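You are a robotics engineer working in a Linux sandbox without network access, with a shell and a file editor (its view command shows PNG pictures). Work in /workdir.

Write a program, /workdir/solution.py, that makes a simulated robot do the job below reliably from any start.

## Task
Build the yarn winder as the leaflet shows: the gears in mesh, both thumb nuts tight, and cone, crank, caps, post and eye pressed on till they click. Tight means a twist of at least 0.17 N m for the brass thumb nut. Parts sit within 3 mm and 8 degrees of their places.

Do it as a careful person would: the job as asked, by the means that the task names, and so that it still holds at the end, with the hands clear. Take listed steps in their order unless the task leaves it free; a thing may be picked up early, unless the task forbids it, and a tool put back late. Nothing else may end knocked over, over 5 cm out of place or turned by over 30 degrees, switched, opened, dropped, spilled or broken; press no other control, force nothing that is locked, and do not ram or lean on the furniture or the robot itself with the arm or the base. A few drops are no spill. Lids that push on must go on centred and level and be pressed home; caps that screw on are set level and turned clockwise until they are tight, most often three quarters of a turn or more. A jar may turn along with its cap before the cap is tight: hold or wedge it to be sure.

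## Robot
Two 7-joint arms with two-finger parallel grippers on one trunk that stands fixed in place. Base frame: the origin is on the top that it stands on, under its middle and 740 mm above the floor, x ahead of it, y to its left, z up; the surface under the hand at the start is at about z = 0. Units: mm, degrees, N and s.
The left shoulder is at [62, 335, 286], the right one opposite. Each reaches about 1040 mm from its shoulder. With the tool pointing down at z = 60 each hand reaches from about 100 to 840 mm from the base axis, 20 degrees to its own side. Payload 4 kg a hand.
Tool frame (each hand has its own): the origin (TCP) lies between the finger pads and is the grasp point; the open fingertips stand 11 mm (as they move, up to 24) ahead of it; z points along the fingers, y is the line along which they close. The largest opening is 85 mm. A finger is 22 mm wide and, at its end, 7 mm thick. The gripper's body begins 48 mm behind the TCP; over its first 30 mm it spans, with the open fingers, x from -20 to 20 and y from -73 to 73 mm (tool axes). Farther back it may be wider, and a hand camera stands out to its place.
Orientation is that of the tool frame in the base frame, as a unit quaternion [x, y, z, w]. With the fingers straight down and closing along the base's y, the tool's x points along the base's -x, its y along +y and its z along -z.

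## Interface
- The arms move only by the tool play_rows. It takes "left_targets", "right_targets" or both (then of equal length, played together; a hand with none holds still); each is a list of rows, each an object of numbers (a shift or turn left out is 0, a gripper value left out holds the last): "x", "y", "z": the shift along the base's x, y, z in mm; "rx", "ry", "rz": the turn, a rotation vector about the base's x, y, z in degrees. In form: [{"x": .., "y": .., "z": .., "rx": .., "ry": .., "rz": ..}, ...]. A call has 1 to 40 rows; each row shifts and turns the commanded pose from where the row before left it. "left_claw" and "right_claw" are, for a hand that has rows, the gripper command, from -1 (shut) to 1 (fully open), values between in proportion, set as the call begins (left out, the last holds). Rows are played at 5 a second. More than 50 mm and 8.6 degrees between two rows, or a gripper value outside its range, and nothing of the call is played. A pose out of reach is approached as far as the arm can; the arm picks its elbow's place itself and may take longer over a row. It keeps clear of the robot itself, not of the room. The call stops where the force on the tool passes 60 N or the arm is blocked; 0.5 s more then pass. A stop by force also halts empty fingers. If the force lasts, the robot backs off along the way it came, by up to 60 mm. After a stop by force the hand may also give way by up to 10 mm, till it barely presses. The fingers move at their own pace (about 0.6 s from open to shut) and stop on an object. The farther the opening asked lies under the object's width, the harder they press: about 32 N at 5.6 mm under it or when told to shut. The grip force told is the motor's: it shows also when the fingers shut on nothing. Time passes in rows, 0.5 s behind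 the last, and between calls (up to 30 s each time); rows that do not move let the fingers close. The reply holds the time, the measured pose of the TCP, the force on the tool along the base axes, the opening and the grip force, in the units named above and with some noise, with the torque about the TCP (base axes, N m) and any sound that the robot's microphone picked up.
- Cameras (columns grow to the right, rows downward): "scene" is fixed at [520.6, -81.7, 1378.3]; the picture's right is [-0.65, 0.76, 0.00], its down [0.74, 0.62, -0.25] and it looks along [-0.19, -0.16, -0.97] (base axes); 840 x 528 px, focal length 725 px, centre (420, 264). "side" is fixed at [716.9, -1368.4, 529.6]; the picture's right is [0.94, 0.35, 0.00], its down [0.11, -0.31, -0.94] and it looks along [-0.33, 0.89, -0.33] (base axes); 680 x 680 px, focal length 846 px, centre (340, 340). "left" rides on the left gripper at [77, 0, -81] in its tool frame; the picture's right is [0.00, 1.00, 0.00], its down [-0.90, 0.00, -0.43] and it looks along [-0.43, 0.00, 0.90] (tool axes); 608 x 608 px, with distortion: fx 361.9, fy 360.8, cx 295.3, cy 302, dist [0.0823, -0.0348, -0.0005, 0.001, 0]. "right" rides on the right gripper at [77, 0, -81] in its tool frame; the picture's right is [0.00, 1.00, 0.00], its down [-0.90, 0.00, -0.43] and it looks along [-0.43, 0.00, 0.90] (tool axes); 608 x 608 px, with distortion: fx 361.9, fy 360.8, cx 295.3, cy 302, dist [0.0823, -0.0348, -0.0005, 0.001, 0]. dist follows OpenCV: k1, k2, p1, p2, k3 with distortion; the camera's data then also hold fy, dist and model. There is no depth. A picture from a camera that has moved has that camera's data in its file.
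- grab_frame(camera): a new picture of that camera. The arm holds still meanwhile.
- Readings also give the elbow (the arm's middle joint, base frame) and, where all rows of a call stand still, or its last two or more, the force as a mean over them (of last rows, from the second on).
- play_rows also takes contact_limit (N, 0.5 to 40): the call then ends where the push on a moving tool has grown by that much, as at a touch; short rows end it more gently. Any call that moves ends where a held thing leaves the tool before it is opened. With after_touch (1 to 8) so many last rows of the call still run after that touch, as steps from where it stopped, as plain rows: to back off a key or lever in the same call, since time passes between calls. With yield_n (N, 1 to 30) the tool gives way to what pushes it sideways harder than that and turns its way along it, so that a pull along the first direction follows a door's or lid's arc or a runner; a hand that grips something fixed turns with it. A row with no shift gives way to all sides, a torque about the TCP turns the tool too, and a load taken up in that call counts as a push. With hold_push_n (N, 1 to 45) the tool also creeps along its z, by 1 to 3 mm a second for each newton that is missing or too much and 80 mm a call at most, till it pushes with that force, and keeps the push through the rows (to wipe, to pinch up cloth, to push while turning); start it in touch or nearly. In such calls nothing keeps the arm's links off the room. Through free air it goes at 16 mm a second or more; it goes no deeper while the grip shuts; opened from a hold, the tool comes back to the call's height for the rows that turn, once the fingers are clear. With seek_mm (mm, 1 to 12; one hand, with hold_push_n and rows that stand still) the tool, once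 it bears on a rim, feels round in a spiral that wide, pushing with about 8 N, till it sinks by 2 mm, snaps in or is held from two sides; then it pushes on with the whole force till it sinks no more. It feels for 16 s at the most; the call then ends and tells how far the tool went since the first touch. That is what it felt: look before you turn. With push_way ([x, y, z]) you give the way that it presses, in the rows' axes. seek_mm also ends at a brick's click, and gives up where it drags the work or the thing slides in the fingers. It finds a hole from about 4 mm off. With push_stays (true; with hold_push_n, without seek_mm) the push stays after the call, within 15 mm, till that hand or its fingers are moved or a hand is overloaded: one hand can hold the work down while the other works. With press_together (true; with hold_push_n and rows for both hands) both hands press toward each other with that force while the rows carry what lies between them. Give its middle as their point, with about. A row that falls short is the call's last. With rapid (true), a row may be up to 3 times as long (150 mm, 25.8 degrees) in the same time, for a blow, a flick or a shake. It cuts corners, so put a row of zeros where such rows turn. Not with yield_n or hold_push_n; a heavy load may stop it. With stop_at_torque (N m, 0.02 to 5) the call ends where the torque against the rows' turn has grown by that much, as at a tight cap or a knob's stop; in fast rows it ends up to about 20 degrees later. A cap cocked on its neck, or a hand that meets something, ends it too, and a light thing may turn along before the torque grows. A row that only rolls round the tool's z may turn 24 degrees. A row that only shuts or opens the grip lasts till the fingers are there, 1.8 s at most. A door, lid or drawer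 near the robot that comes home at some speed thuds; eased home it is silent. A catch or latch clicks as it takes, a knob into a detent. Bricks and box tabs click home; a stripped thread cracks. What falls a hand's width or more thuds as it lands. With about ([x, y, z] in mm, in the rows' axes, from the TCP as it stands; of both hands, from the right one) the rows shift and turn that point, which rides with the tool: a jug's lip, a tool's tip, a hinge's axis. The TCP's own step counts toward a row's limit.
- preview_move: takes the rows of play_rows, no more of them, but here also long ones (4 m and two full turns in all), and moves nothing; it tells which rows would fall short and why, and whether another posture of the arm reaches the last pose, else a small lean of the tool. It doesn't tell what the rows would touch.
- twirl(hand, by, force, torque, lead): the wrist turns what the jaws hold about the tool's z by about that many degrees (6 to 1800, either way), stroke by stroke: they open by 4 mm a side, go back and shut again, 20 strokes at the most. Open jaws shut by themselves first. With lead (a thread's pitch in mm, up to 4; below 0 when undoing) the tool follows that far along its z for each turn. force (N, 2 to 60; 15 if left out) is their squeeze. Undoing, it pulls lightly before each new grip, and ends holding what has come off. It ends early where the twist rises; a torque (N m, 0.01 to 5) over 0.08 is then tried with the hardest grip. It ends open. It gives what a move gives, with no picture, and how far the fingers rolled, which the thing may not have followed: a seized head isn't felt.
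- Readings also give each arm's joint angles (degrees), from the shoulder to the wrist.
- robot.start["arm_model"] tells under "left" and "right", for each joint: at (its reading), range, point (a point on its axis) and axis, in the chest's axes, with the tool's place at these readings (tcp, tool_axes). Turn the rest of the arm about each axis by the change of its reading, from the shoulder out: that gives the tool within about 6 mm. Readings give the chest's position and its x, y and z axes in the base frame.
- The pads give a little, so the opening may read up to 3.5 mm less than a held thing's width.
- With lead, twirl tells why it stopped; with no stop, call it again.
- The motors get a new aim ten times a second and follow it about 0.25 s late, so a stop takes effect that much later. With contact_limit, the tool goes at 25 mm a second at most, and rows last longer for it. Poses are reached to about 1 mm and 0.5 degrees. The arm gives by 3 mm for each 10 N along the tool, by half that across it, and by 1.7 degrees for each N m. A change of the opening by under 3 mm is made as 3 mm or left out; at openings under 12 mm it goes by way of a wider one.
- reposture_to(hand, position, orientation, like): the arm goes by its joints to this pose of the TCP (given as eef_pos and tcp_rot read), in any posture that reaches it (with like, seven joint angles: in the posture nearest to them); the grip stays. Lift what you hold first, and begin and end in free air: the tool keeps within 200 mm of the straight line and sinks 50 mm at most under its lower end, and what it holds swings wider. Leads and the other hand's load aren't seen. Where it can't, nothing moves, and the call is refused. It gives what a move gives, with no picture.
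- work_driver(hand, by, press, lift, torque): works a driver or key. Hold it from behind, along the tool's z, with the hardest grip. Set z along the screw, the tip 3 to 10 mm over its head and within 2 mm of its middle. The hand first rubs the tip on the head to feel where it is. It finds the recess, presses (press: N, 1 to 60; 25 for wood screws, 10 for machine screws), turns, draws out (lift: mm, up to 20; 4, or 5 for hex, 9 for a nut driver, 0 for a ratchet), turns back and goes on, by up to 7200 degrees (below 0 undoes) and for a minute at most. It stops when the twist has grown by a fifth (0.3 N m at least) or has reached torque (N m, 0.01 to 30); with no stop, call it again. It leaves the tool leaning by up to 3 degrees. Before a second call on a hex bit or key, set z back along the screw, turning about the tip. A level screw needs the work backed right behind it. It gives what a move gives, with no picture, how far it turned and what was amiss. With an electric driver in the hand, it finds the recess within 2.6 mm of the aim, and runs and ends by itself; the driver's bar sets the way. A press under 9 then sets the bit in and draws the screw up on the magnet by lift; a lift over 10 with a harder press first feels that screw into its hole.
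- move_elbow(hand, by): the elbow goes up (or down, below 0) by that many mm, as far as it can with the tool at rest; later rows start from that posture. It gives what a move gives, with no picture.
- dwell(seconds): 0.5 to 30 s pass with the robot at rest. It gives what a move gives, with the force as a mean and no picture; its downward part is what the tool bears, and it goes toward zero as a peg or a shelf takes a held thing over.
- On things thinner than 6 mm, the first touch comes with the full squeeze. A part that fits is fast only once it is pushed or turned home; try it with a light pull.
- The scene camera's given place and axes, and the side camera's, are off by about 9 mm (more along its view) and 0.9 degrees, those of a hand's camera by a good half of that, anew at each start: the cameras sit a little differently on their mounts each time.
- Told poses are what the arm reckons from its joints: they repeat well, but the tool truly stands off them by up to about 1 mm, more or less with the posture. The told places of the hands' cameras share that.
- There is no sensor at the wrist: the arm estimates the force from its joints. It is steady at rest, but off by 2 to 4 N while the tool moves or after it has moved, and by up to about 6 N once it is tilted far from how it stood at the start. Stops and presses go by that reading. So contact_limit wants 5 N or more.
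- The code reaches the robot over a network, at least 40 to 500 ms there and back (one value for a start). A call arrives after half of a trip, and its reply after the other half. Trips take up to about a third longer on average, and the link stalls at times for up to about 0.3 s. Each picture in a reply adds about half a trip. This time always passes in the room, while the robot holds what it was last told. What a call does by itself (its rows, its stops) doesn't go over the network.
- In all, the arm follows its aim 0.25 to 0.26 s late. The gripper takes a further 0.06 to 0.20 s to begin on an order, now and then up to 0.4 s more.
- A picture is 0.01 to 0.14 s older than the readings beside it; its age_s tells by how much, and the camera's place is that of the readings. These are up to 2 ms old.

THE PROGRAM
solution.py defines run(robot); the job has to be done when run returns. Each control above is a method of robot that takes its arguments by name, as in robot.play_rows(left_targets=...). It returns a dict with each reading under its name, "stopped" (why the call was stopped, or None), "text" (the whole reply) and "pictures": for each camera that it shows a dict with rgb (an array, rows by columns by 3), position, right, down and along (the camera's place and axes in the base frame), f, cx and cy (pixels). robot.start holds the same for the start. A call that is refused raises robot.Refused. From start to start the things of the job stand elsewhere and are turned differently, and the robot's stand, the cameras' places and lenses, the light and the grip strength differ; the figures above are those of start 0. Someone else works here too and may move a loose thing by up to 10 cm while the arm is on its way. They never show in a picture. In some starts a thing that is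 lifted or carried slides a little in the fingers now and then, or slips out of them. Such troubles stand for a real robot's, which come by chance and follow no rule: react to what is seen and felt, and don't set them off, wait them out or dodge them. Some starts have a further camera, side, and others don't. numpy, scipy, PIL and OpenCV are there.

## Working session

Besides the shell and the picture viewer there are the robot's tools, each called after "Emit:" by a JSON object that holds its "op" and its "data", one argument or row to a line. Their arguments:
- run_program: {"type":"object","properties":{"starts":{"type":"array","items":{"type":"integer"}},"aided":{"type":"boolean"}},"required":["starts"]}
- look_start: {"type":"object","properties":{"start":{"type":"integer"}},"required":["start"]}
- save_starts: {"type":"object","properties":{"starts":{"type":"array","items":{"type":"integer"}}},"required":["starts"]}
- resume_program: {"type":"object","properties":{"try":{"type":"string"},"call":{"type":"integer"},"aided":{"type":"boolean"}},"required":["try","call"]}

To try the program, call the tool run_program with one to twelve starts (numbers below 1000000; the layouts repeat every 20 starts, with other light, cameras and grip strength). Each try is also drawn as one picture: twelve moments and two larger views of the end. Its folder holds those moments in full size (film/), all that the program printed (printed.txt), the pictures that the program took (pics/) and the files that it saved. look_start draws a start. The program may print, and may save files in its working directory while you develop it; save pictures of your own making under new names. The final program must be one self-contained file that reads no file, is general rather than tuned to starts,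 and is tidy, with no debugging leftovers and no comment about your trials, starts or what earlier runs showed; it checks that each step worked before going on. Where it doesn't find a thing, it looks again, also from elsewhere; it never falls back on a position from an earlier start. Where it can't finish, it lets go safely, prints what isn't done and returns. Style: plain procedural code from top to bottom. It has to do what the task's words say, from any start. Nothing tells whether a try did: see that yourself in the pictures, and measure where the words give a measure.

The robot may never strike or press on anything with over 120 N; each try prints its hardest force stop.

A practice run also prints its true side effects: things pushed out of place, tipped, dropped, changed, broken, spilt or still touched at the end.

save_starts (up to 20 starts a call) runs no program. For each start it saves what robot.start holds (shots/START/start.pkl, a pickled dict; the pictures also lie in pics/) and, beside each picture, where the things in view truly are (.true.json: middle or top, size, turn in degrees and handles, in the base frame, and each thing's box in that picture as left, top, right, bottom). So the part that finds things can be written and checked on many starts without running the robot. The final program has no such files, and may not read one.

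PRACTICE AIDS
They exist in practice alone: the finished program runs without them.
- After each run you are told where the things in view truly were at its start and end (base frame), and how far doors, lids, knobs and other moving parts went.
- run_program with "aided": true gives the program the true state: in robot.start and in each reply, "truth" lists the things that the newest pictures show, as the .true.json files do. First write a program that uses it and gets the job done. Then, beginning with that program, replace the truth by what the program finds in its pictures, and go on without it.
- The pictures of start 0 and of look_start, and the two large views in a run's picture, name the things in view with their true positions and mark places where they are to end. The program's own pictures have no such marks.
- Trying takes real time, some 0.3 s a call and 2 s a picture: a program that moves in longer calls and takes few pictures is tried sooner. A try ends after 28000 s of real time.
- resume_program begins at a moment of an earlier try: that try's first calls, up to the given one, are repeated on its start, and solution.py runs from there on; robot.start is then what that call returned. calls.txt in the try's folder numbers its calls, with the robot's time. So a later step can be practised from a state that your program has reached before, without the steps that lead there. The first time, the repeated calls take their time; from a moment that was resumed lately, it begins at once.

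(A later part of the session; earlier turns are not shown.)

View /workdir/v/a.png

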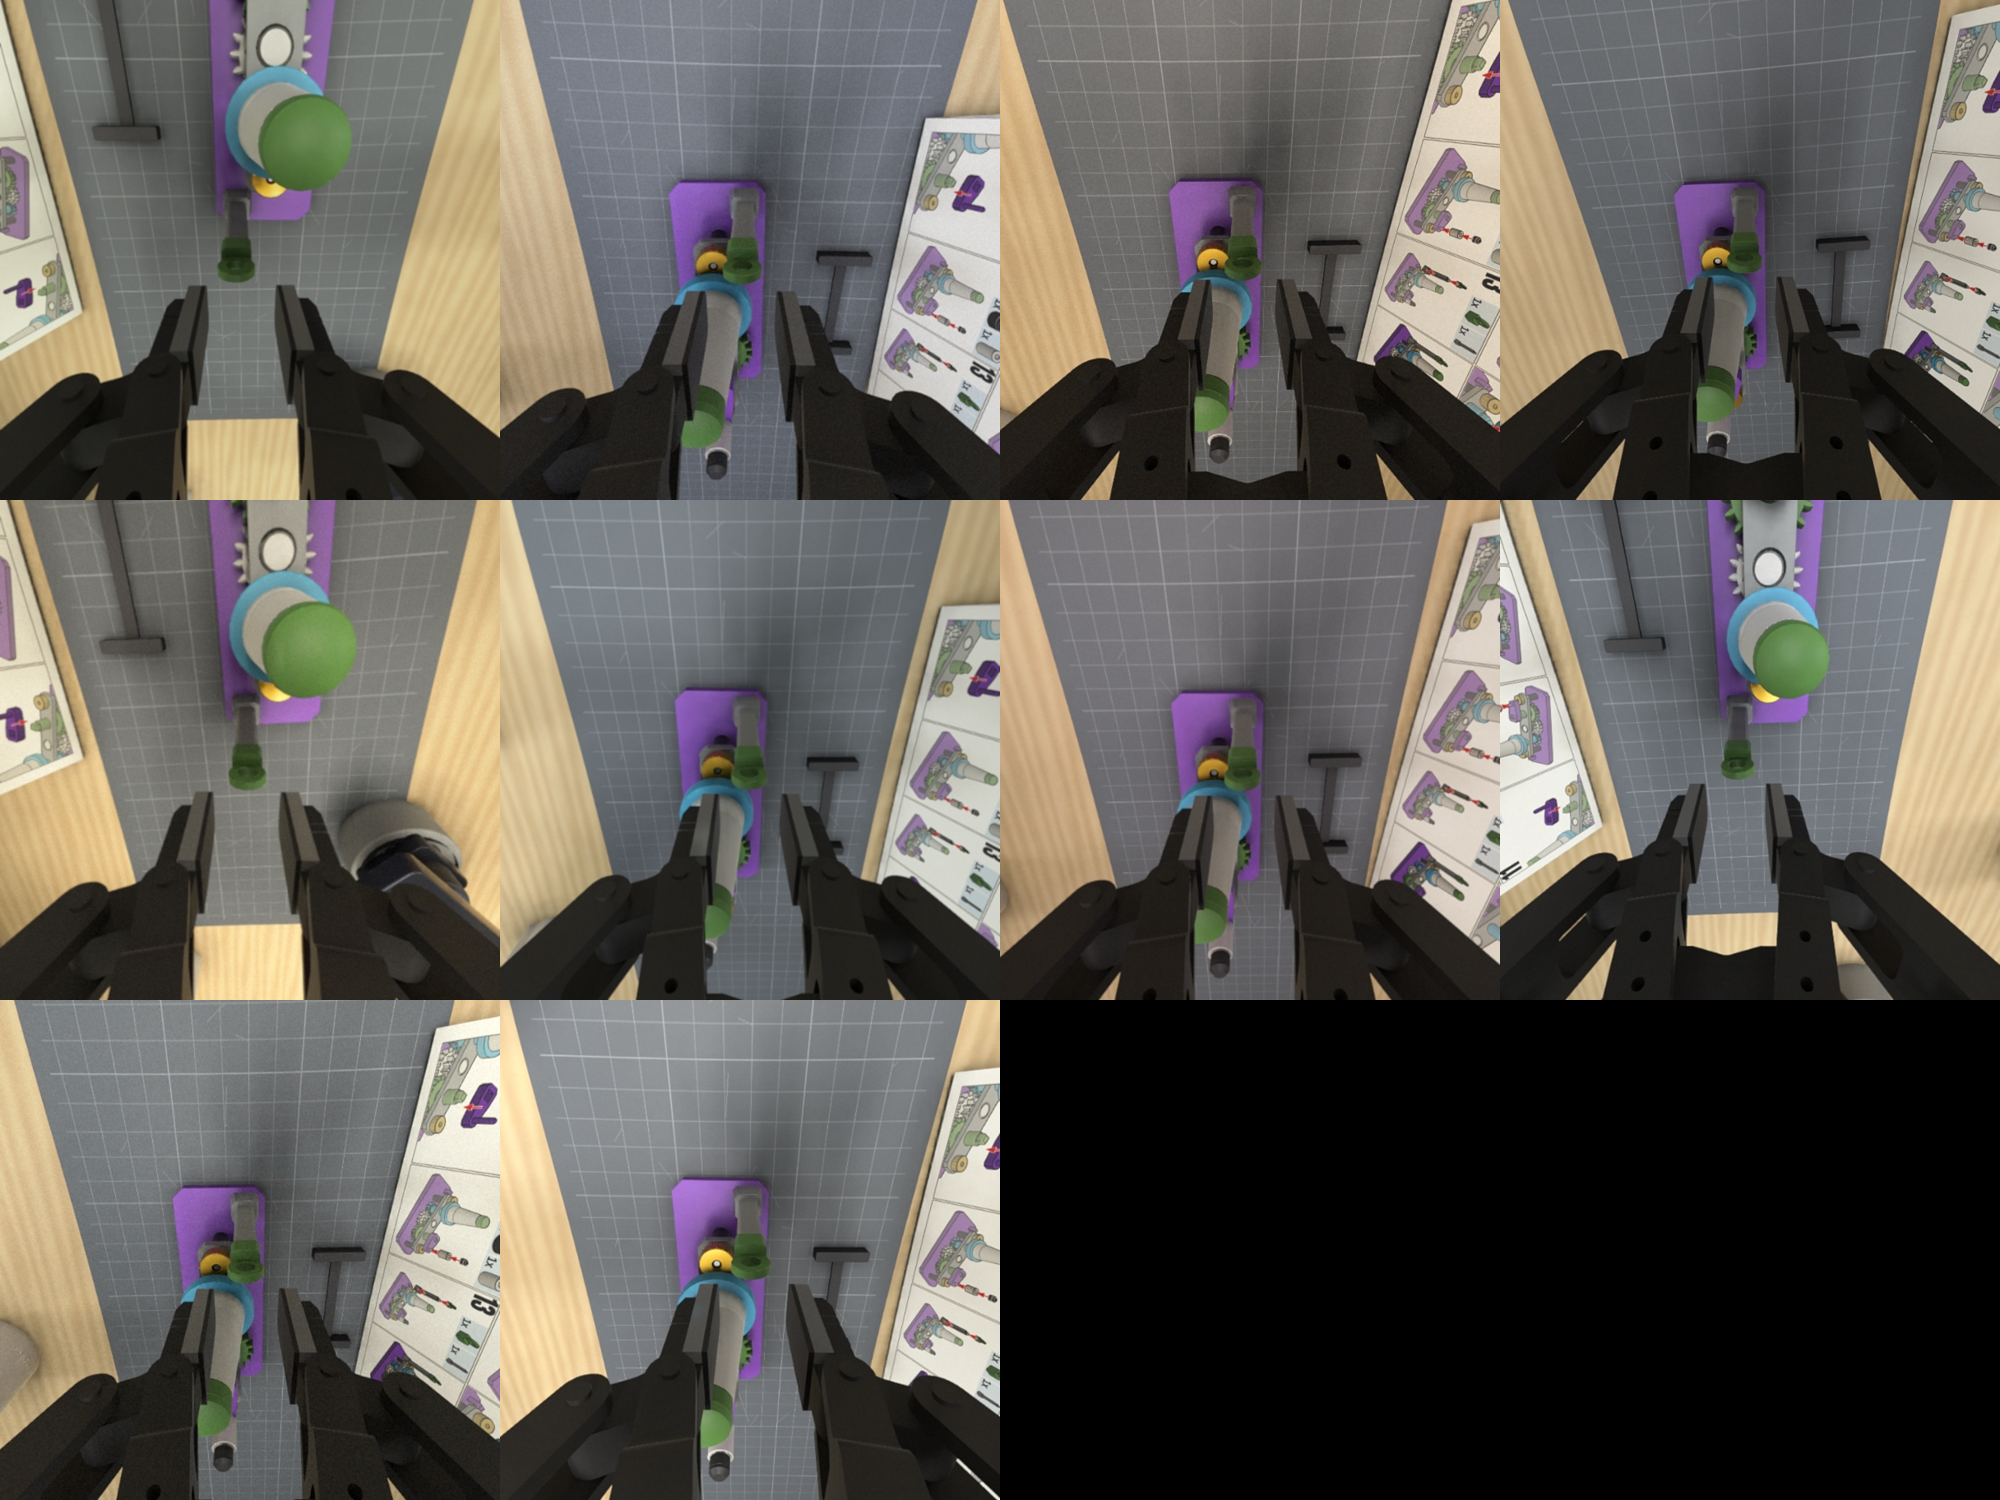

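View /workdir/runs/037_start328/film.png

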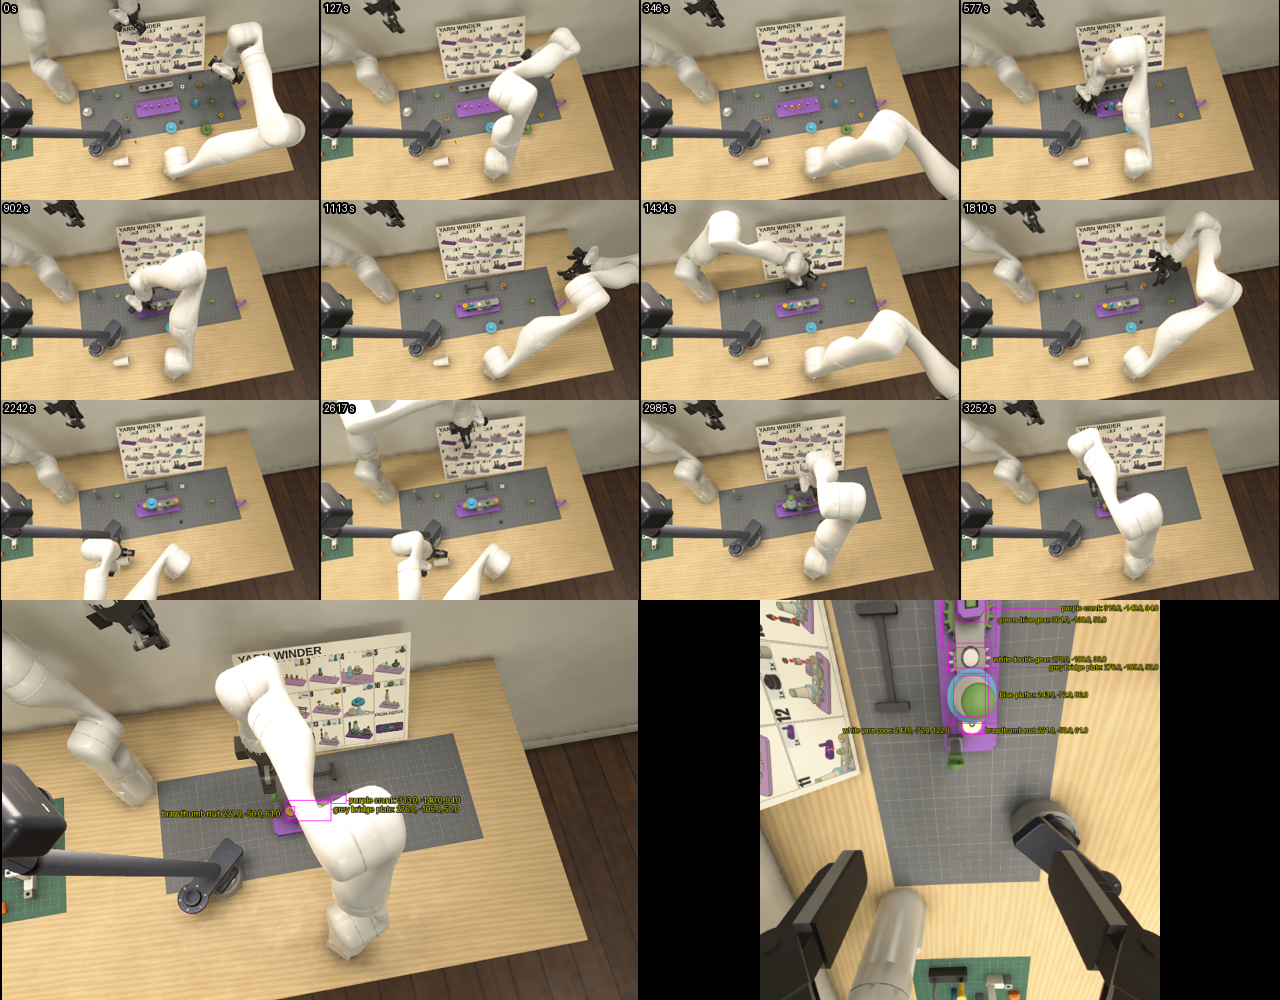

